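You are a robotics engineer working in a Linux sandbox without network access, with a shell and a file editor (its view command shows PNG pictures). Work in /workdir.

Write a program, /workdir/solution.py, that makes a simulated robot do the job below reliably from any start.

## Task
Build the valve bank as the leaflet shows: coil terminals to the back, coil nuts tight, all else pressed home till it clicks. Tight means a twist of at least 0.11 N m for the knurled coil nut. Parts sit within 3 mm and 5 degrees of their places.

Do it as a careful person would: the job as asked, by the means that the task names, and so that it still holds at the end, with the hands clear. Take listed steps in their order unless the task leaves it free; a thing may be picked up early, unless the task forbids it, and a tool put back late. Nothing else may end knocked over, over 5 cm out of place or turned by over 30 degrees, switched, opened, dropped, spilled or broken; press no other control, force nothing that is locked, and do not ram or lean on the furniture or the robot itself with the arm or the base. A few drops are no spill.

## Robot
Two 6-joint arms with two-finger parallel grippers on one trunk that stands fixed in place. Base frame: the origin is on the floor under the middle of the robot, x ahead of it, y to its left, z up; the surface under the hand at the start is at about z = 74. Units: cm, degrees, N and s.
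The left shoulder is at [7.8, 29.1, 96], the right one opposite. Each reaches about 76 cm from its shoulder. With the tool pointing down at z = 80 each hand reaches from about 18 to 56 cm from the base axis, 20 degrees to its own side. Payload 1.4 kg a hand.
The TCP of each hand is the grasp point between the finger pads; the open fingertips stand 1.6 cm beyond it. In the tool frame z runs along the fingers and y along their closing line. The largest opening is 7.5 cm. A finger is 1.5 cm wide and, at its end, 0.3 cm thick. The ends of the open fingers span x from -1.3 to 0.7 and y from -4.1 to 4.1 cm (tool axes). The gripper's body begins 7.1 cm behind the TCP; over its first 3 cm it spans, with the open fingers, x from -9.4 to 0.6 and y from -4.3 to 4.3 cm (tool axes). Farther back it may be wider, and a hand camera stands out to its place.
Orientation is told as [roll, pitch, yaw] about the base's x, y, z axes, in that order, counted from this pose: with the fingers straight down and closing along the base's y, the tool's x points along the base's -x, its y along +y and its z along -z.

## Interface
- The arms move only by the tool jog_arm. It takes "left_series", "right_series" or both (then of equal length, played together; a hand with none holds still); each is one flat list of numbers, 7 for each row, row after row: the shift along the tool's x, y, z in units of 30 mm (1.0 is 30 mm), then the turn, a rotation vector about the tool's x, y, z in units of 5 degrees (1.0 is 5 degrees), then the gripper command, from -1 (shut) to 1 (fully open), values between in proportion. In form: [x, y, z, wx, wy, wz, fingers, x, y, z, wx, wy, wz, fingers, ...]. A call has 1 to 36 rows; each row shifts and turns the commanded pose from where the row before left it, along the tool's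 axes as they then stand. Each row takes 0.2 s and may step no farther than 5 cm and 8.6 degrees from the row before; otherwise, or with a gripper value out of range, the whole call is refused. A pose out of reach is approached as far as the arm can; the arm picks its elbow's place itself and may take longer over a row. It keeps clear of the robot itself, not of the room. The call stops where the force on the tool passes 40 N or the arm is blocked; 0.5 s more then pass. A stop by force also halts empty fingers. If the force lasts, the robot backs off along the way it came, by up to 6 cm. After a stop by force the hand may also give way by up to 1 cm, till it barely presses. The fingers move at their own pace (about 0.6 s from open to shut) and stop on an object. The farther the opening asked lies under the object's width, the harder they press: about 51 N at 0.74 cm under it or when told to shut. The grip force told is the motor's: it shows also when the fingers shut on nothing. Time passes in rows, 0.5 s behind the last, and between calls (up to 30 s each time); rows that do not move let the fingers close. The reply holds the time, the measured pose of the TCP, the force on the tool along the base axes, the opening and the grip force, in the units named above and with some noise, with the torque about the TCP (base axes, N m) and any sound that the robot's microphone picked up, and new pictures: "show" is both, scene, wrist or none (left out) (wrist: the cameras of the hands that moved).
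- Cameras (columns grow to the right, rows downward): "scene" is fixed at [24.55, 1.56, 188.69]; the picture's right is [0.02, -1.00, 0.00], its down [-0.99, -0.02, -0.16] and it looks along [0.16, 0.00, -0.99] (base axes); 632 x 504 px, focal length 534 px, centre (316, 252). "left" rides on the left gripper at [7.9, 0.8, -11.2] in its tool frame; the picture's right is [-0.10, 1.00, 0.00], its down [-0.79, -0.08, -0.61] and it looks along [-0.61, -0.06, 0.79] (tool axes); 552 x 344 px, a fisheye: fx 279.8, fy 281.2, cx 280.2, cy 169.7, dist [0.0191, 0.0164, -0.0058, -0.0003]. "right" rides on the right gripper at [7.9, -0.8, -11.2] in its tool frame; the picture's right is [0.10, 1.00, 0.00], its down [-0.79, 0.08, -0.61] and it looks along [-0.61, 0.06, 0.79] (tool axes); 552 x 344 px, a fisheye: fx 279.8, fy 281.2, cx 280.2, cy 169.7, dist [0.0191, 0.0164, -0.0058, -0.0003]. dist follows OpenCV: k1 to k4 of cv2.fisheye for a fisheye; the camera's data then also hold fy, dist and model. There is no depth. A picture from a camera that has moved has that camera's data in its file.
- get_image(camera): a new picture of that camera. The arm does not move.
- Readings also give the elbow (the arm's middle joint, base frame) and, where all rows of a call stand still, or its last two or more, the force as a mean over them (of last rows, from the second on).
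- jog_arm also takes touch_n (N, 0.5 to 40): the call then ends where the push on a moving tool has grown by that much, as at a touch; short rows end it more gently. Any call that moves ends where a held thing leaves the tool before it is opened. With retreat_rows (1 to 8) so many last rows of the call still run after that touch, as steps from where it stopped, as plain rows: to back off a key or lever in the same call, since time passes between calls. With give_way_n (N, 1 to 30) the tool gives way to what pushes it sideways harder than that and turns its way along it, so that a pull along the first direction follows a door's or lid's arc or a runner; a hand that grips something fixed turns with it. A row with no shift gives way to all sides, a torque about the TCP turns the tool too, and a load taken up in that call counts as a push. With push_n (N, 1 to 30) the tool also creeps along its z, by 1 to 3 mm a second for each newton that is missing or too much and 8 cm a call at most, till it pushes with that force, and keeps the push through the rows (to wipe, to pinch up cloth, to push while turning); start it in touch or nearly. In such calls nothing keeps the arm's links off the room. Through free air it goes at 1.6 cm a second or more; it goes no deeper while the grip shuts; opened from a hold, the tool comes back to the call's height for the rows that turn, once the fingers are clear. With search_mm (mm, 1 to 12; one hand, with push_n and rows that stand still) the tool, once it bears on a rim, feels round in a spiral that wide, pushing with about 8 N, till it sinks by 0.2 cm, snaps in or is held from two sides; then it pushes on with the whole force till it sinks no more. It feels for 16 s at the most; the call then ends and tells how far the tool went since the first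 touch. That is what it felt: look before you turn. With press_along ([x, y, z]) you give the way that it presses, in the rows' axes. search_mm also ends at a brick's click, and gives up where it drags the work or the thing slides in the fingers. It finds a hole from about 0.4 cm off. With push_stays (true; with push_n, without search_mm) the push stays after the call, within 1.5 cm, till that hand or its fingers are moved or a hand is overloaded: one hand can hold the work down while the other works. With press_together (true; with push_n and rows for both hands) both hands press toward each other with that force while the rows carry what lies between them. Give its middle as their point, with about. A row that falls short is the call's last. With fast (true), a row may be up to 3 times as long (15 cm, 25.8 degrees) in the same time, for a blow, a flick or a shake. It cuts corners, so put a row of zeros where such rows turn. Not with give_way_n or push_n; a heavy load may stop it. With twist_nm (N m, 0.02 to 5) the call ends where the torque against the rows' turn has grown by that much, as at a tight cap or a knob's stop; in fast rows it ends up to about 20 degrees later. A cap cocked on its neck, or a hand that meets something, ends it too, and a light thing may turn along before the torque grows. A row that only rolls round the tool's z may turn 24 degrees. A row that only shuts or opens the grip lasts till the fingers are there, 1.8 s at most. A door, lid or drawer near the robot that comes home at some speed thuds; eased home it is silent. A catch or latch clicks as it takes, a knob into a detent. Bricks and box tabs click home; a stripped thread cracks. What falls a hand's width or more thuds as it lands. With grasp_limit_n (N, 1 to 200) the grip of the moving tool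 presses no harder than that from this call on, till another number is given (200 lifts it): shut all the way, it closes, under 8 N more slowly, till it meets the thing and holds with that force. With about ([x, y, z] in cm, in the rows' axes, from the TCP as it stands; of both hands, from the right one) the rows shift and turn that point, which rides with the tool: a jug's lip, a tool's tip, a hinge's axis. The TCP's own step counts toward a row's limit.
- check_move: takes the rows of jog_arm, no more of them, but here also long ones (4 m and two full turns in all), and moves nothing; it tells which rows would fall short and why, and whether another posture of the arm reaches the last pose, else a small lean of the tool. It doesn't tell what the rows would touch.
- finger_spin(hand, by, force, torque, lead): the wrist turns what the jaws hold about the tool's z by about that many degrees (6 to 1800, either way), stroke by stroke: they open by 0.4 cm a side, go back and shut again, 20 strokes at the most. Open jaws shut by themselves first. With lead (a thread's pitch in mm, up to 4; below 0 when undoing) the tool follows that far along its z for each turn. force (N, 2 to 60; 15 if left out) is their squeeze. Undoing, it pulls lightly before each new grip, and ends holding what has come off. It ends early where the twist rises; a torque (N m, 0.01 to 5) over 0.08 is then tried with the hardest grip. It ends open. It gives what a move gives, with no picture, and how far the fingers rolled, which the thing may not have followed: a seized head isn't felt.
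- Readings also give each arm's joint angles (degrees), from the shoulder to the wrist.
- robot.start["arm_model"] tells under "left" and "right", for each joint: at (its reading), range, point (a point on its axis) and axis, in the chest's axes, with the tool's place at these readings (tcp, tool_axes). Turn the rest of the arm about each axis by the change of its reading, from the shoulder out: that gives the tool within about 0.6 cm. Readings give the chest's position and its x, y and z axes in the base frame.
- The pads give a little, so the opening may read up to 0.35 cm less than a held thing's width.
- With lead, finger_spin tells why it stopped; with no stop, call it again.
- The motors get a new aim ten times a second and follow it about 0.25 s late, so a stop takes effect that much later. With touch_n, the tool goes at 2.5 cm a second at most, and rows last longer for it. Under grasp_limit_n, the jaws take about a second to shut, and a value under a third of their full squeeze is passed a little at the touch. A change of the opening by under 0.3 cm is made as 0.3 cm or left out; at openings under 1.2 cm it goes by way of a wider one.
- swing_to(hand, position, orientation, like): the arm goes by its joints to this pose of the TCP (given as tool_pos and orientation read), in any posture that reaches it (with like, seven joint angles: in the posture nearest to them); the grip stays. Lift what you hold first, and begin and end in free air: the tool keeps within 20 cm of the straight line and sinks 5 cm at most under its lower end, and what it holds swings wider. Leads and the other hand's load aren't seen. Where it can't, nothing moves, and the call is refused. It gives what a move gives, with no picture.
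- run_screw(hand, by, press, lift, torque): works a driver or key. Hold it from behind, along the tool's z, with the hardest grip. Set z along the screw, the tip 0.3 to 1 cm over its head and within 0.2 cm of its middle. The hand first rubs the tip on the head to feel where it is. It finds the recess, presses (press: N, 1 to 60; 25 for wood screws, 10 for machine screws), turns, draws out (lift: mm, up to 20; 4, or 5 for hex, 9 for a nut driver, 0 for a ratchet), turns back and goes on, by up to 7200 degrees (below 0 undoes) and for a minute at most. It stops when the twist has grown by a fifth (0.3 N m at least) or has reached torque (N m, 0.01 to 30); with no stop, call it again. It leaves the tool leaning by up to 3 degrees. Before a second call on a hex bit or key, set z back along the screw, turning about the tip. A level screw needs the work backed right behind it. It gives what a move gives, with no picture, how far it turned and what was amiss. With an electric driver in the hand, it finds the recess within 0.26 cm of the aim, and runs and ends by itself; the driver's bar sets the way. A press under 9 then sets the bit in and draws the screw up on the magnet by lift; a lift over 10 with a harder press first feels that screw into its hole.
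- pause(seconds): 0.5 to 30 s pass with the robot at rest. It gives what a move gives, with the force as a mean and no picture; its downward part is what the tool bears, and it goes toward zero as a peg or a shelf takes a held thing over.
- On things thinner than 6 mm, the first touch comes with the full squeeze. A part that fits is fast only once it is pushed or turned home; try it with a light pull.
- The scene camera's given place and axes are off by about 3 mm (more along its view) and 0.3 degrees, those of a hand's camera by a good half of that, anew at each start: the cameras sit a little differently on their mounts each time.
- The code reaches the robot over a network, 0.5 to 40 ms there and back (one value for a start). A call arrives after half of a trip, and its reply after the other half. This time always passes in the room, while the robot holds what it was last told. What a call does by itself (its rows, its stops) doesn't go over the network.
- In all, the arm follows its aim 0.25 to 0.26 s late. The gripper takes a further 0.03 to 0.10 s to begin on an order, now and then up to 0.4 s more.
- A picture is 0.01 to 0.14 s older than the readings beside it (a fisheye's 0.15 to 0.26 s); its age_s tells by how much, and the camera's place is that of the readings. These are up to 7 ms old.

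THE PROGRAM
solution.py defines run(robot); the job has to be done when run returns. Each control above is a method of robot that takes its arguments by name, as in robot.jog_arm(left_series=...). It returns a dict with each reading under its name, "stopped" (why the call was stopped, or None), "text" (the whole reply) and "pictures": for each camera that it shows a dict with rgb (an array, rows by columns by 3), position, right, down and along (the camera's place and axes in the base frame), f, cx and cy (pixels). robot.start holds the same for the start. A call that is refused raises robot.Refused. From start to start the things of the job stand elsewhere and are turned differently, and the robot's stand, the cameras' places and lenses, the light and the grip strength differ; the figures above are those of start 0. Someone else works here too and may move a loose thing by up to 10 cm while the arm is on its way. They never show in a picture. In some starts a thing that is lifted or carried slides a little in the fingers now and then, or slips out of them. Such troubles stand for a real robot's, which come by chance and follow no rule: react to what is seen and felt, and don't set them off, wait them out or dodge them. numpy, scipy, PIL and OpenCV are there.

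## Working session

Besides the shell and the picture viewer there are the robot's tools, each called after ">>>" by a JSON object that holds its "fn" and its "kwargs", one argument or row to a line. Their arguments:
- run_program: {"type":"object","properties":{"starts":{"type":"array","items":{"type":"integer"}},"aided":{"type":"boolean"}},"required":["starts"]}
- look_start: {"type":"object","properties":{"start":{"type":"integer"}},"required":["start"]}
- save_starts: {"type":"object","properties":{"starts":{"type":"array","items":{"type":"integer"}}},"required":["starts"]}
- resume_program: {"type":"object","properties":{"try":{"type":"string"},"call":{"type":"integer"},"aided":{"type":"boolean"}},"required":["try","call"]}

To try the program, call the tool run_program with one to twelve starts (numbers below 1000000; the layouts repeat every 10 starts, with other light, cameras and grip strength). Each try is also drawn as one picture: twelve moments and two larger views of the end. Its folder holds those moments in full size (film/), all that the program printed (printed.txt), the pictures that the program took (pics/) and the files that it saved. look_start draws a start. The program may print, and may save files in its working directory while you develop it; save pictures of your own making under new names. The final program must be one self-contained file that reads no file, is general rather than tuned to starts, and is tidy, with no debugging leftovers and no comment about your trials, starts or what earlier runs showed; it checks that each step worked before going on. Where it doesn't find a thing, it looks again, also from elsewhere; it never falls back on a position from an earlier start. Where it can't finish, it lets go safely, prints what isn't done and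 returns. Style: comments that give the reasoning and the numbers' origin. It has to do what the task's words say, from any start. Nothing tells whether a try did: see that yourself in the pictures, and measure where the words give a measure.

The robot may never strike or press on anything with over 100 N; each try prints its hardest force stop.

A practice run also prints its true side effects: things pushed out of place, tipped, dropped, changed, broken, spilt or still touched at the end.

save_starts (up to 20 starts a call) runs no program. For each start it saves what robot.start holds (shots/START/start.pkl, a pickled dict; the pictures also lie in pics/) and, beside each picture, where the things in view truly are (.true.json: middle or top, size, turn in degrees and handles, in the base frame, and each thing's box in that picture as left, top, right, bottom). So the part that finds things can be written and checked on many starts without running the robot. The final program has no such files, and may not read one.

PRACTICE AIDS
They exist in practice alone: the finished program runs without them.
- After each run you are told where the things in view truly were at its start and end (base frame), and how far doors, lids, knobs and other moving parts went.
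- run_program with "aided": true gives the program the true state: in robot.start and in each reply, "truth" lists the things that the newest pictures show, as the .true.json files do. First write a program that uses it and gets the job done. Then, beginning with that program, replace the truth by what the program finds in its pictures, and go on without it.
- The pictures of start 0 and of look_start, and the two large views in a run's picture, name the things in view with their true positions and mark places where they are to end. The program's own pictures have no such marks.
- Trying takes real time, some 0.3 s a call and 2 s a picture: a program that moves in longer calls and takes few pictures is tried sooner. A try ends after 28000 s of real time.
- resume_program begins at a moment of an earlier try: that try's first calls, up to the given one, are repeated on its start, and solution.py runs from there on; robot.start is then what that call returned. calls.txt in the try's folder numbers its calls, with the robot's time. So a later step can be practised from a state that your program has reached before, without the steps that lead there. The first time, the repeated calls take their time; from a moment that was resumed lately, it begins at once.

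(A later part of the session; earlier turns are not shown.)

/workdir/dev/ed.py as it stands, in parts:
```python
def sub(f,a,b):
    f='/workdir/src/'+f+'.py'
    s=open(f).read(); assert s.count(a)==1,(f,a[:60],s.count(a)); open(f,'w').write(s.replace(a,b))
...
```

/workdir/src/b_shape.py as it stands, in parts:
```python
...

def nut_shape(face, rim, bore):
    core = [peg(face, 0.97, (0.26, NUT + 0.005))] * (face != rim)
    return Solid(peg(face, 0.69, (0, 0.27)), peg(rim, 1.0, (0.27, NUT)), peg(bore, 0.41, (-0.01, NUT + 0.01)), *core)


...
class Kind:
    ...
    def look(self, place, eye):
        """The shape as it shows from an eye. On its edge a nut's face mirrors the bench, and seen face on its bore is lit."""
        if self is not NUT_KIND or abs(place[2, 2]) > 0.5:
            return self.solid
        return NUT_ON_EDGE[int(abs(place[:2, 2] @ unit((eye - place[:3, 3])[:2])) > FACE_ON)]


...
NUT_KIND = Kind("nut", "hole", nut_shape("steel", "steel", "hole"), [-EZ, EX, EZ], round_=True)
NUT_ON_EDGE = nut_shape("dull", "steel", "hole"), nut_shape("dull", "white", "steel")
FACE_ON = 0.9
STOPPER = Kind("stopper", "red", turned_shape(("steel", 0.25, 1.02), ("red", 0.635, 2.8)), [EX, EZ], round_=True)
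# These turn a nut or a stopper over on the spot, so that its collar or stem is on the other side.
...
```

```bash
cd /workdir; sed -n 330,625p src/h_hand.py
```

```text
        tools = places @ inverse(self.held)
        # Fingertips that stand out below the part leave it a little way to fall.
        fall = np.maximum(TABLE + 0.1 + np.abs(tools[..., 2, 1]) * (self.width / 2 + 1) - lowest_tip(tools), 0)
        tools[..., 2, 3] += fall
        prices = self.prices(Space(others, TABLE), tools, self.width, 0.7) + 10 * fall + 20 * np.abs(tools[..., 2, 1])
        prices += 8 * (np.arange(len(rests)) >= len(rests) * kind.usual / len(kind.rests))
        best = np.unravel_index(prices.argmin(), prices.shape)
        self.set_down(shift(0, 0, fall[best]) @ places[best], tools[best], 0.7)

    def drag_pose(self, space, thing, way):
        """The price and pose for moving a part along a way with the shut fingers, and how hard they are to bear down."""
        kind, heights, ahead, level = thing.kind, height_map([thing]), unit(way), underside(thing.kind, thing.pose)
        centre, height = np.r_[CORNER + CELL * np.array(ndimage.center_of_mass(heights - TABLE)), level], heights.max() - level
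        # The fingers come down behind the part, with their flat edge or either back toward it. Best they lean along
        # the way, as a rake does; leaning across it they get less far, since the wrist gives.
        leans, rolls = np.r_[-57.5:45:5, 45:58:2.5], DOWN @ spin(EZ, np.array([180.0, 90, 270]))
        beside = np.vstack([spin(EX, leans)[:, None] @ rolls, spin(EY, leans[leans > 0])[:, None] @ rolls]).reshape(-1, 4, 4)
        # The tips go down to the bench or, which needs less reach, only 0.45 cm below the part's far edge.
        beside, tips = np.tile(beside, (2, 1, 1)), np.repeat([0.1, height - 0.45], len(beside))
        dearer = 5 * np.abs(beside[:, 1, 2]) + 3 * (tips > 0.1)
        beside = spin(EZ, np.degrees(np.arctan2(ahead[1], ahead[0]))) @ beside
        beside[:, 2, 3] = level + tips - finger_points(beside, np.zeros(len(beside)), 0.0)[..., 2].min(axis=1)
        # Their middle line passes behind the part's middle, at half its height or 0.8 cm.
        along = (level + np.maximum(min(height / 2, 0.8), tips) - beside[:, 2, 3]) / beside[:, 2, 2]
        beside[:, :2, 3] = centre[:2] - along[:, None] * beside[:, :2, 2]
        backs = shift(-np.outer(np.arange(1, 9, 0.2), ahead))[:, None] @ beside
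        wider = widened(heights, 0.4)
        touch = [headroom(wider, finger_points(tools, np.zeros(len(tools)), 0.0)) < 0 for tools in backs]
        beside = backs[np.argmin(touch, axis=0), np.arange(len(beside))]
        # A drag by the top needs the least reach, but the tips often slip off, and a small part mostly tips over.
        atop = np.vstack([tip_poses(centre - min(0.35 * kind.solid.radius, 0.6) * ahead, roll) for roll in (0, 60, -60, 90, -90)])
        atop = atop.reshape(-1, 4, 4)
        atop[:, 2, 3] -= headroom(widened(heights, 0.2), finger_points(atop, np.zeros(len(atop)), 0.0))
        tools = np.vstack([beside, atop])
        prices = self.prices(space, np.array([raked(tools, way, share) for share in np.linspace(0, 1, 5)]), 0.0, 0.0).max(axis=0)
        prices += self.bench.shunned(tools) + np.r_[dearer, np.full(len(atop), 12 if kind is PLATE else 16 if kind.bold else 26)]
        return prices.min(), tools[prices.argmin()], 1.5 if prices.argmin() < len(beside) else 6.0

    def drag(self, thing, goal, way, force):
        """Slides a part along a way with the shut fingertips, which bear down with so many N."""
        before = thing.middle
        self.hover(goal, 3.0, 1.5)
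        self.see_loose(self.look(), thing, 0)
        goal = shift(thing.middle - before) @ goal
        self.shut()
        self.poise(goal, FINGERTIP, 1.0, 0.5, 0.15, 10)
        self.lower(self.tool[2, 3] - goal[2, 3] + 0.9, FINGERTIP)
        log('    drag',way,force,gap(goal,self.tool),self.reply[self.side+'_ft_force']) #DEBUG
        self.bench.failed.append(goal)
        self.follow(self.line(raked(self.true_pose(self.q), way)), 0.6, push=force, rest=2)
        log('    dragged',gap(goal,self.tool),self.reply[self.side+'_ft_force'],self.halted) #DEBUG
        self.relax()
        self.rise(3.0)

    # -- fitting

    def way_in(self, space, step):
        """The pose, and the gap to open by, at which the part as it is really held is best put on its seat."""
        seats, best = alike(step.kind, step.start), (np.inf, None, None)
        tools = seats @ inverse(self.held)
        # If the fingertips land up to 0.4 cm before the part is home, a push on its top does the rest.
        tools = shift(np.outer(np.clip(step.support + 0.1 - lowest_tip(tools), 0, 0.4), EZ)) @ tools
        for gap_, extra_price in ((0.6, 0), (0.35, 3), (0.15, 8)):
            prices = self.prices(space, tools, self.width, gap_) + extra_price
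            prices = np.minimum(swept(prices, step.run), prices + 20)
            if prices.min() < best[0]:
                best = prices.min(), seats[prices.argmin()], gap_
        if best[0] == np.inf:
            raise Snag("the part sits askew in the fingers")
        return best[1:]

    def offer(self, step, beyond):
        """Lines the part up just above its seat, or so many cm beyond it as the camera looks, and lowers it.

        Gives the seat as last seen and the gap to open by.
        """
        space = Space(self.bench.things(self.thing), step.support, step.lift)
        start, gap_ = self.way_in(space, step)
        entry = shift(0, 0, step.lift)
        hover = self.over(entry @ start @ inverse(self.held), self.held[:3, 3], 2.3)
        if norm(gap(self.tool, hover)[:3]) > 2.5 or norm(gap(self.tool, hover)[3:]) > 10:
            self.travel(hover)
        motion, sure = np.eye(4), False
        for k in range(6):
            picture, before = self.look(), self.held
            seen = self.see_seat(picture, step)
            motion = motion if seen is None else seen
            sure = self.see_held(picture, spread(0.05, 0.05, 0.3, 2, 2, 2)) and (sure or seen is not None)
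            if norm(gap(before, self.held) / [1, 1, 1, 15, 15, 15]) > 0.35:
                gap_ = self.way_in(space, step)[1]
            aside = shift(beyond * unit(np.cross(EZ, self.tool[:3, 1])))
            goal, tip = aside @ entry @ motion @ start @ inverse(self.held), self.held[:3, 3]
            if not self.poise(goal, tip, 0.65, 0.35, 0.07 if k < 2 else 0.1, 10 if step.kind.round else 0.8) and (sure or k):
                break
        if not sure:
            raise Snag("the part or its seat is not in sight")
        log('    entry',k,gap(entry@motion@start,self.tool@self.held)) #DEBUG
        self.lower(self.tool[2, 3] - goal[2, 3] + 1.2, tip)
        self.check_load()
        return motion @ step.seat, gap_

    def arc(self, axis, tool, angles):
        """Joint postures that swing a tool pose round a vertical axis, as far as the arm can follow."""
        path = self.joints_for(shift(axis) @ spin(EZ, angles) @ shift(-axis) @ tool)
        return path[np.cumprod(self.room(path) > -1).astype(bool)]

    def twist(self, axis, angle, **options):
        """Turns what it grips clockwise, by the angle at most; tells how far it got."""
        before, path = self.tool, self.arc(axis, self.tool, np.linspace(0, -angle, int(angle / 7) + 2)[1:])
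        # While the hand holds something fixed, a nearly straight elbow swings to and fro by degrees.
        path = path[np.cumprod(path[:, 2] > min(33, self.q[2] - 3)).astype(bool)]
        if len(path):
            self.follow(path, **options)
        return -gap(before, self.tool)[5]

    def catch(self, step, seat):
        """Starts a nut on its thread, which takes it within a quarter turn; a light pull then tells whether it has."""
        tip = self.held[:3, 3]
        self.press(tip, (3, 5))
        self.twist(seat[:3, 3], 100, push=4, rest=2)
        self.relax()
        # A nut that has just caught stands 0.4 cm proud or more, whatever the loaded arm reads.
        before = max(carry(self.tool, tip)[2], seat[2, 3] + 0.4)
        self.send(self.paced([self.pressing(-3, tip)]), rest=1)
        log('      pull',self.q[2],carry(self.tool, tip)[2]-before,gap(seat,self.tool@self.held),self.reply[self.side+'_ft_force']) #DEBUG
        return carry(self.tool, tip)[2] - before < 0.45

    def enter(self, step, seat):
        """Presses a part into its seat, feeling round for it if need be; tells whether it is in."""
        def inside(least=np.clip(step.depth / 2 - 0.25, 0, 0.7)):
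            self.check_load()
            return self.clicked() or step.depth - (self.tool @ self.held - seat)[2, 3] > least

        tip = self.held[:3, 3]
        self.press(tip, (4, 8))
        if not inside():
            self.send([], rest=6, push_n=8, search_mm=4, press_along=(-self.tool[2, :3]).tolist())
            log('      search',carry(self.tool,tip)-seat[:3,3],self.reply['time']) #DEBUG
        if inside() or step.depth == PIN:
            self.press(tip, (8, 12) if step.kind is COIL_KIND else (12, 16, 20, 24))
        if inside() and not self.clicked():
            # The part may have slid up the fingers, or off the rim, rather than into its seat.
            self.relax()
            picture = self.look()
            motion = self.see_seat(picture, step)
            self.see_held(picture, spread(0.05, 0.05, 0.2, 2, 2, 2), (0.0, -0.5, -1.0))
            miss = gap(seat if motion is None else motion @ step.seat, self.tool @ self.held)[:2]
            log('      miss',miss,self.end_on()) #DEBUG
            if norm(miss) > (0.3 if self.end_on() else 0.8):
                return False
        # A valve that rides on its pins would fall over once it is let go.
        return inside(0.45) if step.depth == PIN else inside()

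    def insert(self, step):
        """Puts the held part on its seat, lets go and draws back; tells whether it clicked."""
        thing, kind, self.heard = self.thing, step.kind, ""
        # One camera tells distance worst, so further tries are made nearer and farther. It is good to some 1.5 mm,
        # but to 3 mm only for a plug, which is held on its side; a plug's port also takes it from farther off.
        for beyond in np.array([0, -1, 1, -2, 2]) * (-0.22 if kind in PLUGS else 0.14):
            seat, gap_ = self.offer(step, beyond)
            home = self.catch(step, seat) if kind is NUT_KIND else self.enter(step, seat)
            say('    pressed',step.name,home,self.clicked(),gap(seat, self.tool @ self.held)) #DEBUG
            if home:
                break
            self.relax()
            if kind is STOPPER and self.end_on():
                # The rim that it stands on tells how far it sticks out, which the camera cannot.
                self.held = self.held @ shift(0, 0, np.clip(step.depth - (self.tool @ self.held - seat)[2, 3], -0.8, 0.8))
            self.rise(2.0)
        else:
            raise Snag("the part does not find its seat")
        self.let_go(gap_)
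        thing.pose, step.thing = step.seat, thing
        self.bench.loose.remove(thing)
        self.bench.built.append(thing)
        self.rise(np.clip(carry(step.start, kind.solid.middle * 2)[2] + 0.8 - lowest_tip(self.tool), 2.0, 3.5))
        return self.clicked() and kind is not NUT_KIND

    def tap_pose(self, step):
        """The price and pose for pushing a part home with the shut fingertips, and their point that bears on it."""
        top = (-0.2, 0, BODY) if step.kind in VALVES else (-1.15 * (step.kind is COIL_KIND), 0, 2 * step.kind.solid.middle[2])
        spot = carry(step.seat, top)
        tools = tip_poses(spot + 0.1 * EZ).reshape(-1, 4, 4)
        # Leaning fingers bear with their lower edge, which goes on the part's middle.
        leans = np.degrees(np.arcsin(-tools[:, 2, 0]))
        edges = FINGERTIP * EZ + np.outer(np.clip(leans / 15, -0.45, 0.45), EX)
        tools[:, :2, 3] += (spot - carry(tools, edges[:, None])[:, 0])[:, :2]
        # At a lean of 10 degrees the tips are right under the wrist, so the push is straightest and can be hardest.
        prices = self.prices(Space(self.bench.things(), spot[2]), tools, 0.0, 0.0) + np.abs(leans - 10) / 5 + self.bench.shunned(tools)
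        return prices.min(), tools[prices.argmin()], edges[prices.argmin()]

    def tap(self, step):
        """Pushes a part that stands proud home; tells whether it clicked."""
        (_, tool, edge), self.heard = self.tap_pose(step), ""
        say('    tap',self.side,_,'lean',np.degrees(np.arcsin(-tool[2,0])),'yaw',np.degrees(np.arctan2(-tool[0,1],tool[1,1]))) #DEBUG
        self.travel(self.over(tool, edge, 3.5), 2.5)
        motion = self.see_seat(self.look(), step)
        goal = shift(0, 0, min(step.depth, 1.0)) @ (tool if motion is None else motion @ tool)
        self.shut()
        if self.width < 0.3:
            self.poise(goal, edge, 0.7, 0.5, 0.1, 10)
            self.lower(self.tool[2, 3] - goal[2, 3] + 1.5, edge)
        # Fingers that have caught something, or have landed far too high, would only knock the part over.
        if self.width < 0.3 and self.tool[2, 3] - goal[2, 3] < 1.0:
            self.press(edge, (5,))
            log('      tapped',self.tool[2,3]-goal[2,3]+min(step.depth,1.0)) #DEBUG
            # Tips that get 0.8 cm below the seated part's top have met nothing.
            if self.tool[2, 3] - goal[2, 3] + min(step.depth, 1.0) < -0.8:
                step.empty += 1
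            else:
                self.press(edge, (10, 15) if step.kind is COIL_KIND else (10, 15, 20, 24, 28))
        else:
            self.open(2.5)
        self.relax()
        self.rise(3.0)
        self.open(4.5)
        self.bench.failed += [tool] * (not self.clicked())
        return self.clicked()

    def stroke_pose(self, step):
        """The price, starting pose and angle of the best stroke that turns a nut."""
        # The fingertips stay 0.35 cm above the coil, which leaves them 0.85 cm of the nut.
        tools = tip_poses(step.seat[:3, 3] + 0.35 * EZ)
        prices = self.prices(Space(self.bench.things(step.thing), step.support), tools, 2.05, 0.9)
        prices = np.array([swept(prices, count) + 60 / count for count in range(2, 12)])
        count, lean, yaw = np.unravel_index(prices.argmin(), prices.shape)
        return prices.min(), tools[lean, yaw], 15.0 * (count + 2)

    def square(self, nut):
        """Turns the coil under a nut straight, by gripping its flanks."""
        coil = nut.hosts[1]
        tools = coil.seat @ tip_poses(1.1 * EZ)[:, [0, len(ROUND) // 2]]
        prices = self.prices(Space(self.bench.things(coil.thing, nut.thing), coil.seat[2, 3]), tools, 2.14, 0.7)
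        if prices.min() < 12:
            tool = tools[np.unravel_index(prices.argmin(), prices.shape)]
            self.travel(self.over(tool, FINGERTIP, 3.5), 3.7)
            for height in (2.0, 0.0):
                motion = self.see_seat(self.look(), nut)
                goal = tool if motion is None else shift(carry(motion, coil.seat[:3, 3]) - coil.seat[:3, 3]) @ tool
                self.poise(goal, FINGERTIP, height, 0.35, 0.12, 0.7)
            self.shut(25)
            log('    squared',prices.min(),gap(goal,self.tool),self.width) #DEBUG
            self.relax()
            self.open(3.7)
            self.rise(3.5)

    def tighten(self, step, high):
        """Runs a nut down stroke by stroke and pulls it tight.

        Even a few N against the tube lever its valve over. So each grip is lined up with care and kept light,
        until the nut is nearly down; from then on a stroke ends at a twist well above the 0.11 N m asked.
        """
        _, start, span = self.stroke_pose(step)
        say('    stroke',_,span,np.degrees(np.arcsin(-start[2,0])),np.degrees(np.arctan2(-start[0,1],start[1,1]))) #DEBUG
        self.travel(self.over(start, FINGERTIP, 2.0), 3.8)
        motion, misses, stops, squared = np.eye(4), 0, 0, 0
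        for _ in range(int(3600 / span) + 9):
            step.thing.pose, picture = shift(0, 0, high) @ step.seat, self.look()
            seen = self.see_seat(picture, step)
            motion = motion if seen is None else seen
            # The coil creeps round meanwhile, and the last pull turns it up to 2 degrees more, clockwise.
            if high < 0.2: log('    twist',self.see_twist(picture, step.hosts[1], motion),[x[2] for x in truths(self.reply,step.hosts[1].thing.middle,1.5) if 'plug-on' in x[0]]) #DEBUG
            if high < 0.2 and squared < 3 and abs(self.see_twist(picture, step.hosts[1], motion) - 0.7) > 2.4 + squared:
                self.square(step)
                self.travel(self.over(start, FINGERTIP, 2.0), 3.8)
                stops, squared = 0, squared + 1
                continue
            axis = carry(motion, step.seat[:3, 3])
            goal = shift(axis - step.seat[:3, 3] + max(high - 0.25, 0) * EZ) @ start
            self.poise(shift(0, 0, 0.08) @ goal, FINGERTIP, 0, 0.2, 0.16, 10)
            turned, last, self.heard = 0.0, high < 0.02, ""
            e0=gap(goal,self.tool) #DEBUG
            if -0.2 < self.tool[2, 3] - goal[2, 3] < 0.4 and norm(gap(self.tool, goal)[:2]) < 0.5:
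                self.shut(200 if last else 12)
            if 1.7 < self.width < 2.2:
                w0=self.width #DEBUG
                turned = self.twist(axis, span, push=1.5, **({"twist_nm": 0.25} if last else {}))
                stops = stops + 1 if "torque" in self.halted and (turned < 15 or not stops) else int("torque" in self.halted)
                high = max(high - turned / 360 * PITCH * (self.width > 1.7), 0)
            misses = misses + 1 if self.width < 1.7 or self.width > 2.2 else 0
            log('    stroke',round(high,2),e0[:3],'turned',turned,'z',self.tool[2,3]-goal[2,3],self.width,stops,self.heard,[x[1:] for x in truths(self.reply,axis,2) if 'nut' in x[0]]) #DEBUG
            self.relax()
            self.open(3.8)
            if stops >= 2 or misses >= 3 or "pop" in self.heard:
                break
            # The open fingers go back a little higher, so that they clear the coil.
            back = np.linspace(-turned, 0, int(abs(turned) / 7) + 2)
            self.follow(self.arc(axis, self.over(goal, FINGERTIP, 0.6), back))
        step.thing.pose = step.seat
        self.rise(2.0)
        if stops < 2:
            raise Snag("the nut does not come tight")
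```

```bash
cd /workdir; cat src/i_job.py
```

```text
# ---------------------------------------------------------------- the job

class Step:
    """One part of the leaflet: its place on the manifold, how deep it goes in (cm), and the steps that it sits on."""

    def __init__(self, name, kind, place, depth, *hosts):
        self.name, self.kind, self.place, self.depth, self.hosts = name, kind, place, depth, hosts
        self.thing, self.offered, self.done, self.tries = None, False, False, 0
        self.fast = kind is COIL_KIND           # whether it has clicked or come tight; a coil only slides on
        self.empty = 0                          # how often the fingers met nothing where the camera saw the part
        # A nut is let go on the tip of its tube, after a first twist of 4 times 15 degrees at least.
        self.run, self.lift = (4, 0.0) if kind is NUT_KIND else (0, depth)
        self.seat = self.start = self.support = None

    def locate(self, manifold):
        self.seat = manifold @ self.place
        self.start = shift(0, 0, self.depth - self.lift) @ self.seat
        self.support = self.seat[2, 3] + self.depth * (self.kind in PLUGS)


def leaflet_steps():
    """The parts in the leaflet's order."""
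    *valves, plate = [Step(kind.name, kind, shift(0.08, y, DECK), PIN) for kind, y in zip(VALVES + [PLATE], STATIONS)]
    coils = [Step("coil on the " + v.name, COIL_KIND, v.place @ shift(TUBE, 0, BODY), TIP - BODY, v) for v in valves]
    nuts = [Step("nut on the " + v.name, NUT_KIND, c.place @ shift(0, 0, COIL), TIP - BODY - COIL, v, c)
            for v, c in zip(valves, coils)]

    def plug(name, kind, port, *hosts):
        stem = kind.solid.pegs[0, 4]
        return Step(name, kind, port @ shift(0, 0, -stem), stem, *hosts)

    stoppers = [plug("stopper in the " + v.name, STOPPER, v.place @ shift(FRONT_PORT, 0, BODY), v) for v in valves[2:]]
    # In each pair of end ports the back one comes first, since the hand comes in from the front.
    names, kinds = ("back silencer", "front silencer", "gauge", "nipple"), (SILENCER, SILENCER, GAUGE, NIPPLE)
    ends = [plug(name, kind, shift(*port, DECK)) for name, kind, port in zip(names, kinds, END_PORTS)]
    return valves + [plate] + coils + nuts + stoppers + ends


class Job:
    """Works through the leaflet. One hand works at a time, while the other waits at the side."""

    def __init__(self, robot):
        self.robot, self.steps, self.bench = robot, leaflet_steps(), None
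        self.hands = [Hand(robot, side) for side in ("left", "right")]
        self.cleared = []           # spots from which a part was to be moved early
        self.unsure = False         # whether a mishap calls for a new look at everything
        for hand in self.hands:
            hand.reset_aim()

    def use(self, hand):
        self.hands[hand is self.hands[0]].park()
        if not hand.calibrated:
            hand.calibrate()
        return hand

    def handiest(self, price_for):
        """The hand with the lowest price, or the one that is already out if it is nearly as good."""
        prices = [price_for(hand)[0] + 3 * (abs(hand.q[0]) > PARK[0] - 6) for hand in self.hands]
        if min(prices) == np.inf:
            raise Snag("neither hand can get there")
        return self.use(self.hands[np.argmin(prices)])

    # -- finding

    def survey(self):
        for hand in self.hands:
            hand.park()
        data = self.robot.get_image(camera="scene")
        REC.append(dict(tag='survey',t=self.hands[0].reply['time'],side='scene',pic=small(data['pictures']['scene']),truth=data.get('truth'))); log('    look',len(REC)-1,'survey') #DEBUG
        picture, arms = Picture(data["pictures"]["scene"]), [limb for hand in self.hands for limb in hand.silhouette()]
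        if self.bench is None:
            self.bench = Bench(picture, arms)
            for hand in self.hands:
                hand.bench = self.bench
                hand.expect(picture, self.bench.manifold.middle)
            for step in self.steps:
                step.locate(self.bench.manifold.pose)
        self.bench.survey(picture, arms, [step.kind for step in self.steps if not step.thing])

    def hunt(self, kind):
        """Seeks a part that the scene camera does not show clearly with the hand cameras.

        First come the likely spots on the open bench, then all of the bench, then the spots on and by other things.
        """
        bench, (x, y, _) = self.bench, self.bench.manifold.middle
        likely, doubtful = [[(spot, 7, 0) for spot in spots] for spots in bench.suspects(kind)]
        # The strip right behind the bank shows only from the side.
        behind = [(np.array([x + 8, y + 9 * side, TABLE]), 10, -75 * side) for side in (1, -1)]
        grid = [(np.array([ahead, across, TABLE]), 12, 0) for ahead in (48, 62, 35) for across in (8, -8, 28, -28, 46, -46)]
        for spot, reach, yaw in likely + behind + grid + doubtful:
            hand = self.use(min(self.hands, key=lambda h: norm(h.base - spot)))
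            TAG[0]='hunt '+kind.name #DEBUG
            with contextlib.suppress(Snag):
                finder = Finder(hand.view(spot, 11 if reach < 10 else 15, yaw, 10), hand.others(), bench.covers)
                paints = {kind.paint, "steel" if kind is NUT_KIND else kind.paint}
                seeds = [spot] * (reach < 10) + [seed for paint in sorted(paints) for seed in finder.seeds(kind, paint, spot, reach)[:2]]
                for _, _, place in sorted((bench.search(finder, kind, seed, 2.5) for seed in seeds), key=lambda f: -f[0])[:2]:
                    place, sureness = finder.identify(Thing(kind, place), 1.0, underside(kind, place))
                    thing = Thing(kind, place)
                    log('   seen',kind.name,place is not None and thing.middle,sureness) #DEBUG
                    if sureness and sureness > 0.8 * bench.proof_needed(thing, place) and bench.is_new(thing, 2) and self.confirm(thing):
                        say('== hunted',kind.name,thing.middle,kind.rest_of(thing.pose),sureness) #DEBUG
                        return bench.loose.append(thing)
        bench.mirages = [thing for thing in bench.mirages if thing.kind is not kind]
        raise Snag("it is nowhere to be seen")

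    def make_sure(self, kind, count):
        """Has a close look at the parts of a kind that showed faintly, and hunts for more till there are so many."""
        for thing in self.bench.at_hand(kind):
            if thing.faint:
                self.confirm(thing)
        while len(self.bench.at_hand(kind)) < count:
            self.hunt(kind)

    def take_stock(self, kind):
        """Makes sure of all parts of a kind before any is moved, since one that is overlooked would get in the way."""
        bench, wanted = self.bench, [kind for step in self.steps if step.kind is kind]
        # The bigger parts are settled by now, so the picture is read for this kind once more.
        bench.loose = [thing for thing in bench.loose if thing.kind is not kind]
        bench.seek(wanted)
        self.make_sure(kind, len(wanted))

    # -- fetching

    def confirm(self, thing):
        """Looks at a part from where the camera sees it best; if it is not there, it was moved or was a glint or a shadow."""
        hand = self.use(min(self.hands, key=lambda h: norm(h.base - thing.middle)))
        TAG[0]='confirm '+thing.kind.name #DEBUG
        seen = False
        for yaw in (0, 40, -40):
            with contextlib.suppress(Snag):
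                seen |= hand.sight(hand.view(thing.middle, 10, yaw, 15), thing, strict=True)
            if seen and not thing.vague:
                break
        thing.vague = thing.faint = False
        if not seen:
            self.bench.mirages.append(thing)
            self.bench.loose = [other for other in self.bench.loose if other is not thing]
        say('   confirm',thing.kind.name,thing.middle,seen) #DEBUG
        return seen

    def approach(self, plan, aside, limit):
        """Brings a hand over the part and has a close look, till the best grip is the one that the hand is set for."""
        thing, hand = plan.thing, None

        def favour(picks):
            price = self.bench.shunned(picks.tool)
            if hand is None:
                return price
            change = 1.5 * (picks.arm != self.hands.index(hand)) + np.minimum(norm(turn_of(inverse(hand.tool) @ picks.tool)) / 20, 2)
            # Each look shifts the prices a little, so changing the grip yet again gets dearer.
            return price + change * max(5 * (looks - 1), 1)

        for looks in range(6):
            choice = plan.choose(favour, aside, limit)
            if choice is None:
                return None
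            picks, best, _ = choice
            tool = picks.tool[best]
            say('   pick',thing.kind.name,'LR'[picks.arm[best]],thing.middle,'lean',np.degrees(np.arcsin(-tool[2,0])),'yaw',np.degrees(np.arctan2(-tool[0,1],tool[1,1])),'w',plan.grips.widths[picks.grip[best]],'$',picks.price[best],plan.total,choice[2],picks.skewed[best],quiet=True) #DEBUG
            if hand is self.hands[picks.arm[best]] and norm(turn_of(inverse(hand.tool) @ tool)) < 20:
                return choice
            hand = self.use(self.hands[picks.arm[best]])
            self.bench.failed.append(tool)
            hand.hover(tool, 4.5, 7.5)
            TAG[0]='pick '+thing.kind.name #DEBUG
            seen = hand.sight(hand.look(), thing)
            if seen:
                self.bench.failed.pop()
            if thing.vague or not seen:
                hand = None
                if not self.confirm(thing):
                    raise Snag("the part is not where it was")
        raise Snag("the looks at the part do not agree")

    def fetch(self, thing, step, aside=False, limit=13):
        """Picks a part up, setting it down and gripping it anew until a hand holds it as its seat needs.

        With aside it is only taken to a free spot. Gives the hand, or None if all grips cost more than the limit.
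        """
        plan = Plan(self.bench, self.hands, thing, step)
        for _ in range(6):
            choice = self.approach(plan, aside, limit)
            if choice is None:
                return None
            picks, best, home = choice
            hand, grip = self.hands[picks.arm[best]], picks.grip[best]
            self.bench.failed.append(picks.tool[best])
            point, width = carry(picks.places[picks.place[best]], plan.grips.points[grip]), plan.grips.widths[grip]
            # If the grip fails, the part will need a close look again.
            thing.faint = True
            holds = hand.grasp(thing, picks.tool[best], point, width, picks.widest(hand, best, width))
            thing.faint = False
            self.bench.failed.pop()
            if not holds:
                continue
            if home:
                return hand
            TAG[0]='put' #DEBUG
            stop = plan.stops.best(picks.arm[best], grip, plan.onward)
            hand.set_down(plan.stops.places[plan.stops.place[stop]], plan.stops.tool[stop], plan.stops.gap[stop])
            if aside:
                return hand
        raise Snag("no grip suits the seat")

    def step_for(self, kind):
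        return next(step for step in self.steps if step.kind is kind and not step.thing)

    def awkward(self, thing):
        """Whether a part has fallen on the bank, or lies behind it where it will be hard to get at once that has grown."""
        x, y, z = carry(inverse(self.bench.manifold.pose), thing.middle)
        if sum(norm(thing.middle - spot) < 1.5 for spot in self.cleared) > 2 or not -5 < x < 25:
            return False
        if x < 5:
            return z > DECK
        last = max(k for k, step in enumerate(self.steps) if step.kind is thing.kind)
        others, bank = self.bench.things(thing), [Thing(step.kind, step.seat) for step in self.steps[:last] if not step.thing]
        later = pick_price(self.hands, others + bank, thing)
        log('   later',thing.kind.name,thing.middle,later) #DEBUG
        return later > 7 and later >= pick_price(self.hands, others, thing) + 1.5

    def bring_forward(self):
        """Moves such parts to a free spot first."""
        while len(self.cleared) < 30 and (thing := next(filter(self.awkward, self.bench.loose), None)):
            say('== early',thing.kind.name,thing.middle) #DEBUG
            if thing.faint:
                self.confirm(thing)
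                continue
            self.cleared.append(thing.middle)
            if not self.fetch(thing, self.step_for(thing.kind), aside=True):
                self.make_way(thing)

    def best_drag(self, thing, others):
        """The cheapest way to drag a part to where a hand can take it: the price of both, the hand, its pose, the way and the force."""
        points, best = carry(thing.pose, thing.kind.solid.points), (40.0, None, None, None, None)
        level, heights, ways = points[:, 2].min(), height_map(others), []
        for length, ahead in itertools.product((6, 10, 16), spin(EZ, ROUND)[:, :3, 0]):
            # The fingers start 1 cm off and the soft arm trails its command, so the part gets some 2 cm less far.
            way, end = length * ahead, (length - 2) * ahead
            swath = heights[cells(points + np.linspace(0.05, 1.0, 16)[:, None, None] * way)] > level + 0.1
            # A part on the bank may brush what stands there, but it has to end on the bare bench, far from the edge.
            if (swath.mean() <= 0.1 * (level > TABLE + 1) and heights[cells(points + end)].max() < TABLE + 0.1
                    and self.bench.covers(thing.middle + way + 12 * ahead)):
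                there = Thing(thing.kind, shift(end + (TABLE - level) * EZ) @ thing.pose)
                # Where it still cannot be taken, getting it nearer to a shoulder is progress too.
                nearer = max(min(norm((there.middle - hand.base)[:2]) for hand in self.hands) - 40, 16)
                ways.append((min(pick_price(self.hands, others, there), nearer) + 0.3 * length, way))
        space = Space(others, level)
        for (price, way), hand in itertools.product(sorted(ways, key=lambda w: w[0]), self.hands):
            if price + 1 < best[0] and norm((thing.middle - hand.base)[:2]) < 76:
                more, tool, force = hand.drag_pose(space, thing, way)
                best = (price + more, hand, tool, way, force) if price + more < best[0] else best
        return best

    def make_way(self, thing):
        """For a part that is hard to take: moves a neighbour that is in the way, drags it clear, or else makes do."""
        if not self.confirm(thing):
            raise Snag("the part is not where it was")
        price, hand, tool, way, force = self.best_drag(thing, self.bench.things(thing))
        bold = pick_price(self.hands, self.bench.things(thing), thing, True)
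        say('== hard',thing.kind.name,thing.middle,price,bold,way) #DEBUG
        for other in sorted(self.bench.loose, key=lambda t: norm(t.middle - thing.middle))[1:4]:
            without = self.bench.things(thing, other)
            eased = min(pick_price(self.hands, without, thing, True), self.best_drag(thing, without)[0])
            if eased + 4 <= min(price, bold) and norm(other.middle - thing.middle) < 15:
                say('== blocker',other.kind.name,other.middle,eased) #DEBUG
                if self.fetch(other, self.step_for(other.kind), aside=True):
                    return
        if hand and price < bold + 8:
            TAG[0]='drag'; say('== drag',thing.kind.name,thing.middle,way,'lean',np.degrees(np.arccos(-tool[2,2])),tool[:3,:3].ravel()) #DEBUG
            self.use(hand).drag(thing, tool, way, force)
            thing.pose, thing.faint = resting(thing.kind, shift(way - 2 * unit(way)) @ thing.pose, TABLE), True
            count = len(self.bench.at_hand(thing.kind))
            self.survey()
            self.make_sure(thing.kind, count)
        elif not self.fetch(thing, self.step_for(thing.kind), aside=True, limit=99):
            raise Snag("no hand can take it")

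    # -- building

    def place(self, step):
        """Fetches a step's part and puts it on its seat; gives the hand and whether it clicked."""
        # One that was lost on its way in may have dropped onto its seat, or have stuck in it.
        if step.offered and self.check(step) is not None:
            step.thing = Thing(step.kind, step.seat)
            self.bench.loose = [thing for thing in self.bench.loose if norm(thing.middle - step.thing.middle) > 2]
            self.bench.built.append(step.thing)
            say('== adopted',step.name) #DEBUG
            return None, False
        for _ in range(5):
            if not self.bench.at_hand(step.kind):
                self.survey()
            self.make_sure(step.kind, 1)
            self.bring_forward()
            things = sorted(self.bench.at_hand(step.kind), key=lambda t: norm(t.middle - step.seat[:3, 3])
                            + 30 * sum(norm(t.middle - tool[:3, 3]) < 3 for tool in self.bench.failed))
            for thing in things:
                hand = self.fetch(thing, step)
                if hand:
                    TAG[0]='insert '+step.name #DEBUG
                    step.offered = True
                    return hand, hand.insert(step)
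            if things:
                self.make_way(things[0])
        raise Snag("no hand can take it")

    def check(self, step, hand=None):
        """Measures how far a part is off its seat, from where a hand is or else from other sides; None if it is gone."""
        TAG[0]='check '+step.name #DEBUG
        off = hand.see_fitted(hand.look(), step) if hand else None
        for yaw in (0, 35, -35):
            if off is None:
                hand = self.use(self.hands[int(step.seat[1, 3] < 0)])
                off = hand.see_fitted(hand.view(step.seat[:3, 3], 8, yaw, 25), step)
        say('    off',step.name,off,[x[1:] for x in truths(hand.reply,carry(step.seat,step.kind.solid.middle),1.5) if step.kind.name.split()[0] in x[0]]) #DEBUG
        return off

    def secure(self, step, hand=None, clicked=False):
        """Sees to it that a part that is on its seat is home, or tight."""
        for pushes in range(9):
            off = self.check(step, hand)
            # One that still stands far proud after three pushes has missed its hole, and counts as loose again.
            if not clicked and (off is None or pushes > 2 and off[2] > 0.6 and not step.fast):
                self.bench.built.remove(step.thing)
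                step.thing, step.offered, step.fast = None, off is None, step.kind is COIL_KIND
                for other in self.steps:
                    other.done &= step not in other.hosts
                raise Snag("the part is not on its seat")
            high = 0 if off is None else off[2]
            step.fast |= clicked
            if step.kind in (COIL_KIND, NUT_KIND):
                if step.fast and high < 0.3:
                    return
            # A part looks flush 1 mm before its click, so it is pushed on from other sides till that is heard.
            # One that has clicked earlier may well be home still; then two pushes change nothing.
            elif clicked or high < 0.6 and pushes >= (2 if step.fast else 8):
                return
            if step.kind is NUT_KIND:
                hand, clicked = self.handiest(lambda h: h.stroke_pose(step)), True
                TAG[0]='screw' #DEBUG
                hand.tighten(step, high)
            else:
                hand = self.handiest(lambda h: h.tap_pose(step))
                TAG[0]='tap' #DEBUG
                clicked = hand.tap(step)
        raise Snag("the part does not go home")

    def inspect(self):
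        """A valve that has clicked can still be left leaning by 4 degrees; one that leans by 2 is pressed down again."""
        for valve in self.steps:
            if valve.kind in VALVES and valve.done:
                hand = self.use(self.hands[int(valve.seat[1, 3] < 0)])
                TAG[0]='inspect' #DEBUG
                things = [step.thing for step in self.steps if step.thing and valve in (step, *step.hosts)]
                valve.done = hand.see_tilt(hand.view(valve.seat[:3, 3], 11, 0, 25), valve, things) < 2

    def recover(self):
        """Empties the hands and has a new look at the bench."""
        for hand in self.hands:
            try:
                hand.check_load()
                if hand.thing:
                    hand.put_away()
            except Snag:
                if hand.thing:
                    hand.let_go(0.7)
        self.survey()

    def attempt(self, name, tries, action):
        """Tries an action, with a fresh look after each mishap; tells whether it worked."""
        for _ in range(tries):
            try:
                if self.unsure:
                    self.recover()
                self.unsure = True
                action()
                self.unsure = False
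                return True
            except (Snag, self.robot.Refused, ValueError, IndexError) as snag:
                print(f"{name}: {snag}")
                log('SNAG',name,repr(snag),[f.name for f in __import__('traceback').extract_tb(snag.__traceback__)][-4:]) #DEBUG
        return False

    def next_step(self):
        """The first step that is left. One that has failed 8 times waits till the end, and gets 4 more tries then."""
        for hand in self.hands:
            # A pop tells that something near the hand has been levered out, so all that is pressed home again.
            for spot, step in itertools.product(hand.pops, self.steps):
                step.done &= step.kind in (COIL_KIND, NUT_KIND) or norm((step.seat[:3, 3] - spot)[:2]) > 6
            hand.pops = []
        left = [step for step in self.steps if not step.done and step.tries < 12 and all(host.done for host in step.hosts)]
        return min(left, key=lambda step: step.tries // 8, default=None)

    def work(self):
        while step := self.next_step():
            if SKIP(step): step.tries=99; continue #DEBUG
            if not step.tries: say('=====',step.name,self.hands[0].reply['time'],self.hands[1].reply['time'],round(time.time()-T0)); dump() #DEBUG
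            step.tries += 1
            step.done = self.attempt(step.name, 1, lambda: self.secure(step, *([] if step.thing else self.place(step))))

    def build(self):
        if not self.attempt("survey", 3, self.survey):
            return
        # Plans count on each arm's true reach, so both are calibrated first.
        for hand in self.hands[::-1]:
            self.attempt("calibration", 2, lambda: self.use(hand))
        for kind in PARTS:
            self.attempt(kind.name, 1, lambda: self.take_stock(kind))
        say('===== stock',[(t.kind.name,t.middle[:2].round(1).tolist(),t.kind.rest_of(t.pose)) for t in self.bench.loose],self.bench.manifold.middle,[h.errors[15:18] for h in self.hands]); pickle.dump([(t.kind.name,t.pose) for t in self.bench.things()],open('map.pkl','wb')) #DEBUG
        for _ in range(3):
            self.work()
            self.attempt("last look", 2, self.inspect)
            if not self.next_step():
                break


def run(robot):
    job = Job(robot)
    try:
        job.build()
    finally:
        dump() #DEBUG
        for hand in job.hands:
            job.attempt("clearing the hands", 2, hand.park)
    missing = [step.name + " (no click heard)" * step.done for step in job.steps if not (step.done and step.fast)]
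    print("Not done: " + ", ".join(missing) if missing else "The valve bank is built.")
```

```bash
cd /workdir/dev; cat n10.py; echo ------; cat n7.py; echo -----; cat s11.py; echo ----; cat ed.py; cat mk.sh final.sh
```

```text
from sv import *
from show import tiles
D=pickle.load(open('/tmp/edge.pkl','rb')); K={k.name:k for k in PARTS+[MANIFOLD,RACK,LEAFLET,PLATFORM]}
def look(face,rim,bore): return Solid(peg(face,0.69,(0,0.27)),peg(face,0.97,(0.27,NUT)),peg(rim,1.0,(0.28,NUT-0.01)),peg(bore,0.41,(-0.01,NUT+0.01)))
V={a:a.split(',') for a in sys.argv[1:]}
for name,s in V.items():
    G['NUT_ON_EDGE']=(nut_shape(*s[:3]),nut_shape(*s[3:6])); G['FACE_ON']=float(s[6]); ims=[]; res=[]
    for o in D:
        r=o['r']; P=pic(r); known=[(K[n].solid,p) for n,p in o['M'] if n in('manifold','rack','leaflet') or n=='stopper' and p[0,3]>60]+[(finger_shape(r['width']),r['tool']),(RAIL,r['tool'])]
        F=Finder(P,known,lambda p:(p[...,0]>18)&(p[...,0]<83)); t=Thing(NUT_KIND,shift(o['p'][0],o['p'][1],TABLE)@NUT_KIND.rests[0])
        place,sure=F.identify(t,2.0,TABLE); c=P.project(o['p']); h=24; sc=3.5
        im=cv2.resize(cv2.getRectSubPix(P.rgb[...,::-1].copy(),(2*h+1,2*h+1),(float(round(c[0])),float(round(c[1])))),None,fx=sc,fy=sc,interpolation=cv2.INTER_CUBIC); txt='none'
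        if place is not None:
            f=Fit(P,[(NUT_KIND.look(place,F.eye),place)],known,carry(place,[0,0,.6]),spread(0.4,0.4,0.2,0.5,0.5,6),7,2); pl=f.motion@place
            yaw=np.degrees(np.arctan2(pl[1,2],pl[0,2])); res.append((sure,f.share,NUT_KIND.rest_of(place)==1,norm((carry(pl,[0,0,.6])-o['p'])[:2])))
            txt=f"r{NUT_KIND.rest_of(place)} {sure:.2f} {f.share:.2f} y{yaw%180:.0f}"
            for q,g in zip(f.edges.pixels,f.matched) if hasattr(f,'edges') else []:
                u,v=np.rint((q-np.round(c)+h+.5)*sc-.5).astype(int)
                if 0<u<im.shape[1] and 0<v<im.shape[0]: im[v-1:v+1,u-1:u+1]=(0,255,0) if g>0.3 else (255,0,255)
        else: res.append((0,0,0,9))
        im=np.ascontiguousarray(im[::-1,::-1]); cv2.putText(im,o['name'][1:],(2,12),0,0.4,(0,255,255),1); cv2.putText(im,txt,(2,165),0,0.4,(0,255,255),1); ims.append(im)
    res=np.array(res,float); print(f"{name:45} sure {np.percentile(res[:,0],[20,50]).round(2).tolist()} share {np.percentile(res[:,1],[20,50]).round(2).tolist()} on edge {res[:,2].sum()} ok {((res[:,1]>0.38)&(res[:,2]>0)).sum()} dist {np.median(res[:,3]):.2f}")
    tiles(ims,'/workdir/v/m.png',8)
------
import glob,re,numpy as np
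rows=[];col=[]
for d in sorted(glob.glob('/workdir/runs/03[67]_*')):
    L=open(d+'/log.txt').read().split('\n'); lean=None
    for i,l in enumerate(L):
        if l.startswith('   pick nut'): lean=float(re.search(r'lean (\S+)',l)[1])
        if re.match(r'    look \d+ pick nut',l):
            r={}
            for m in L[i+1:i+6]:
                if m.startswith('      rest'): w=m.split(); r[int(w[1])]=(float(w[2]),float(w[4]))
                if m.startswith('    look'): break
            if 0 in r: rows.append((lean,r[0][1],r.get(2,(0,0))[1],r.get(2,(0,0))[0]/0.7/r[0][0],d[-11:]+':'+l.split()[1]))
        if l.startswith('      collar'): w=l.split(); col.append((lean,float(w[1]),float(w[2]),d[-11:]))
for r in sorted(rows,key=lambda r:r[1]-r[2])[:25]: print(*[round(x,2) if isinstance(x,float) else x for x in r])
print(len(rows),np.percentile([r[1]-r[2] for r in rows],[10,25,50,75]))
for r in sorted(col,key=lambda r:r[1]-r[2])[:22]: print(*r)
print(len(col),np.percentile([r[1]-r[2] for r in col],[10,25,50,75]))
-----
# surveys of start shots / runs with arms masked
from sv import *
def check(name,n,P,arms):
    OUT.clear(); t0=time.time()
    try: B=Bench(P,arms)
    except Snag as e: print(name,'FAIL',e); return
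    steps=leaflet_steps(); B.survey(P,arms,[s.kind for s in steps])
    ref=pickle.load(open(f'/workdir/dev/lay{n%10}.pkl','rb')); off=B.manifold.pose[:3,3]-ref[0][1][:3,3]
    K={k.name:k for k in GRIPS}; miss=[]; refs=[Thing(K[a],m) for a,m in ref if a in K]
    for t in refs:
        e=min([norm((u.middle-off-t.middle)[:2]) for u in B.at_hand(t.kind)],default=99)
        if e>1.6: miss.append(f"{t.kind.name} {t.middle[:2].round()}")
    F=[o for o in OUT if 'found' in o[0] and o[1]!='rack']; good=[];bad=[]
    for o in F:
        e=min(norm((o[2]-off-t.middle)[:2]) for t in refs if t.kind.name==o[1])
        (good if e<1.6 else bad).append((o[3],o[1],o[2][:2].round()))
    good.sort(key=lambda g:g[0])
    lf=[m for a,m in ref if a=='leaflet']; le=(B.fixed[1].pose[:2,3]-off[:2]-lf[0][:2,3]) if lf else None
    rk=[m for a,m in ref if a=='rack']; re_=[t.pose[:2,3]-off[:2]-rk[0][:2,3] for t in B.fixed if t.kind is RACK]
    print(name,'off',off[:2],'leaf',le,'rack',re_,'miss',miss,'phantom',[(b[0],b[1],b[2]) for b in bad],'faint',sum(g[0]=='faint' for g in good),round(time.time()-t0),flush=True)
    return B
if __name__=='__main__':
  for a in sys.argv[1:]:
    if a.isdigit():
        n=int(a); F=Fake(n); arms=[s for side in ('left','right') for s in Arm(F,side).silhouette()]
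        check(a,n,Picture(F.start['pictures']['scene']),arms)
    else:
      for d in sorted(glob.glob('/workdir/runs/'+a+'*/rec.pkl')):
        R=pickle.load(open(d,'rb')); n=int(d.split('/')[-2].split('start')[1]); F=Fake(0); arms=[]
        for side in ('left','right'):
            A=Arm(F,side); A.q=PARK*[A.outward,1,1,1,1,1]; arms+=A.silhouette()
        check(d.split('/')[-2],n,pic(R[0]),arms)
----
def sub(f,a,b):
    f='/workdir/src/'+f+'.py'
    s=open(f).read(); assert s.count(a)==1,(f,a[:60],s.count(a)); open(f,'w').write(s.replace(a,b))
def between(f,a,b,new):
    f='/workdir/src/'+f+'.py'
    s=open(f).read(); i=s.index(a); j=s.index(b,i) if b else len(s); open(f,'w').write(s[:i]+new+s[j:])
#!/bin/bash
cd /workdir; cat src/*.py dev/rec.py "$@" > solution.py; python3 -m py_compile solution.py
#!/bin/bash
# final.sh [out]: the program without its debugging lines
cd /workdir; cat src/*.py | grep -v '#DEBUG$' > ${1:-solution.py}; python3 -m py_compile ${1:-solution.py}; python3 dev/undef.py ${1:-solution.py}
```

```bash
cd /workdir; PYTHONPATH=dev python3 - <<'E'
from ed import *
sub('b_shape','''NUT_ON_EDGE = nut_shape("dull", "steel", "hole"), nut_shape("dull", "white", "steel")
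FACE_ON = 0.9
''','''NUT_ON_EDGE = [nut_shape("dull", "white", bore) for bore in ("hole", "steel")]
''')
sub('b_shape','''        """The shape as it shows from an eye. On its edge a nut's face mirrors the bench, and seen face on its bore is lit."""
''','''        """The shape as it shows from an eye.

        On its edge a nut's faces mirror the bench and its rim the lamps; within 25 degrees of face on, its bore is lit too.
        """
''')
sub('b_shape','> FACE_ON)]','> 0.9)]')
sub('b_shape','''def nut_shape(face, rim, bore):
''','''def nut_shape(face, rim, bore):
    """A nut with its collar down, in the paints that its faces, its knurled rim and its bore show in."""
''')
E
cd dev; python3 n7.py; (time python3 s11.py 037_) 2>&1 | fold -w 230
```

```text
40.0 0.36 0.64 1.09 037_start68:166
10.0 0.58 0.67 1.01 037_start68:173
50.0 0.46 0.55 1.1 037_start68:170
20.0 0.3 0.31 0.92 037_start62:161
10.0 0.32 0.28 0.95 036_start59:154
30.0 0.41 0.33 0.81 036_start51:152
40.0 0.5 0.42 0.94 036_start53:180
20.0 0.41 0.32 0.9 036_start52:113
30.0 0.37 0.27 0.87 037_start61:168
20.0 0.4 0.28 0.92 036_start54:151
40.0 0.53 0.41 0.89 036_start50:100
30.0 0.54 0.39 0.96 036_start54:129
40.0 0.5 0.35 0.88 037_start60:100
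40.0 0.5 0.33 0.92 037_start63:184
10.0 0.48 0.31 0.93 037_start67:171
30.0 0.73 0.55 0.93 036_start55:140
40.0 0.55 0.37 0.93 037_start64:177
30.0 0.58 0.39 0.95 037_start64:137
40.0 0.58 0.38 0.93 036_start54:170
30.0 0.67 0.47 0.93 037_start65:162
40.0 0.59 0.38 0.98 036_start53:108
10.0 0.69 0.48 0.98 037_start69:134
10.0 0.54 0.33 0.96 036_start56:123
10.0 0.66 0.45 0.97 036_start56:163
20.0 0.55 0.34 0.95 036_start59:133
87 [0.112 0.21  0.24  0.32 ]
10.0 0.51 0.53 037_start68
30.0 0.0 0.0 036_start51
40.0 0.43 0.33 036_start50
40.0 0.64 0.49 037_start68
10.0 0.64 0.45 037_start78
10.0 0.77 0.55 037_start67
20.0 0.74 0.49 037_start67
10.0 0.79 0.53 036_start59
40.0 0.53 0.26 037_start60
20.0 0.72 0.44 036_start52
20.0 0.6 0.32 036_start52
30.0 0.61 0.33 037_start61
10.0 0.72 0.44 037_start69
10.0 0.75 0.47 037_start69
30.0 0.59 0.3 037_start69
10.0 0.68 0.39 036_start56
20.0 0.78 0.49 037_start62
30.0 0.63 0.33 036_start54
30.0 0.5 0.2 037_start61
10.0 0.76 0.46 037_start68
20.0 0.54 0.24 036_start52
30.0 0.61 0.3 036_start51
85 [0.274 0.31  0.37  0.43 ]
037_start60 off [0.3 0.8] leaf [-0.  0.] rack [array([ 0.1, -0.2])] miss [] phantom [] faint 3 11
037_start61 off [0.5 0.7] leaf [0.5 0. ] rack [array([-0. , -0.1])] miss [] phantom [] faint 3 11
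037_start62 off [0.6 0.7] leaf [-0.  0.] rack [array([-0.1, -0. ])] miss [] phantom [] faint 3 13
037_start63 off [-0.4  0.1] leaf [-0.  -0.4] rack [array([-0. ,  0.1])] miss ['silencer [ 52. -20.]'] phantom [('faint', 'silencer', array([82., 27.]))] faint 0 15
037_start64 off [0.3 0. ] leaf [-0.   0.5] rack [array([-0.1,  0.1])] miss [] phantom [] faint 4 15
037_start65 off [0.  0.7] leaf [-0.   0.5] rack [array([ 0. , -0.1])] miss [] phantom [] faint 2 12
037_start66 off [-0.8 -0.1] leaf [-0.1  0. ] rack [array([0. , 0.1])] miss [] phantom [] faint 3 11
037_start67 off [ 1.2 -0. ] leaf [-0.   0.5] rack [array([ 0.2, -0.1])] miss [] phantom [] faint 1 12
037_start68 off [-0.3  0.3] leaf [-0.  -0.1] rack [array([-0.1, -0.1])] miss [] phantom [] faint 0 11
037_start69 off [-2.   0.1] leaf [-0.1  1. ] rack [array([ 0.2, -0.1])] miss ['silencer [ 40. -38.]', 'nut [ 62. -28.]'] phantom [('clear', 'nut', array([ 39., -38.]))] faint 10 26
037_start78 off [0.4 0.5] leaf [ 0.5 -0.1] rack [array([ 0.2, -0.3])] miss [] phantom [] faint 3 11

real	2m28.961s
user	2m53.867s
sys	0m1.542s
```

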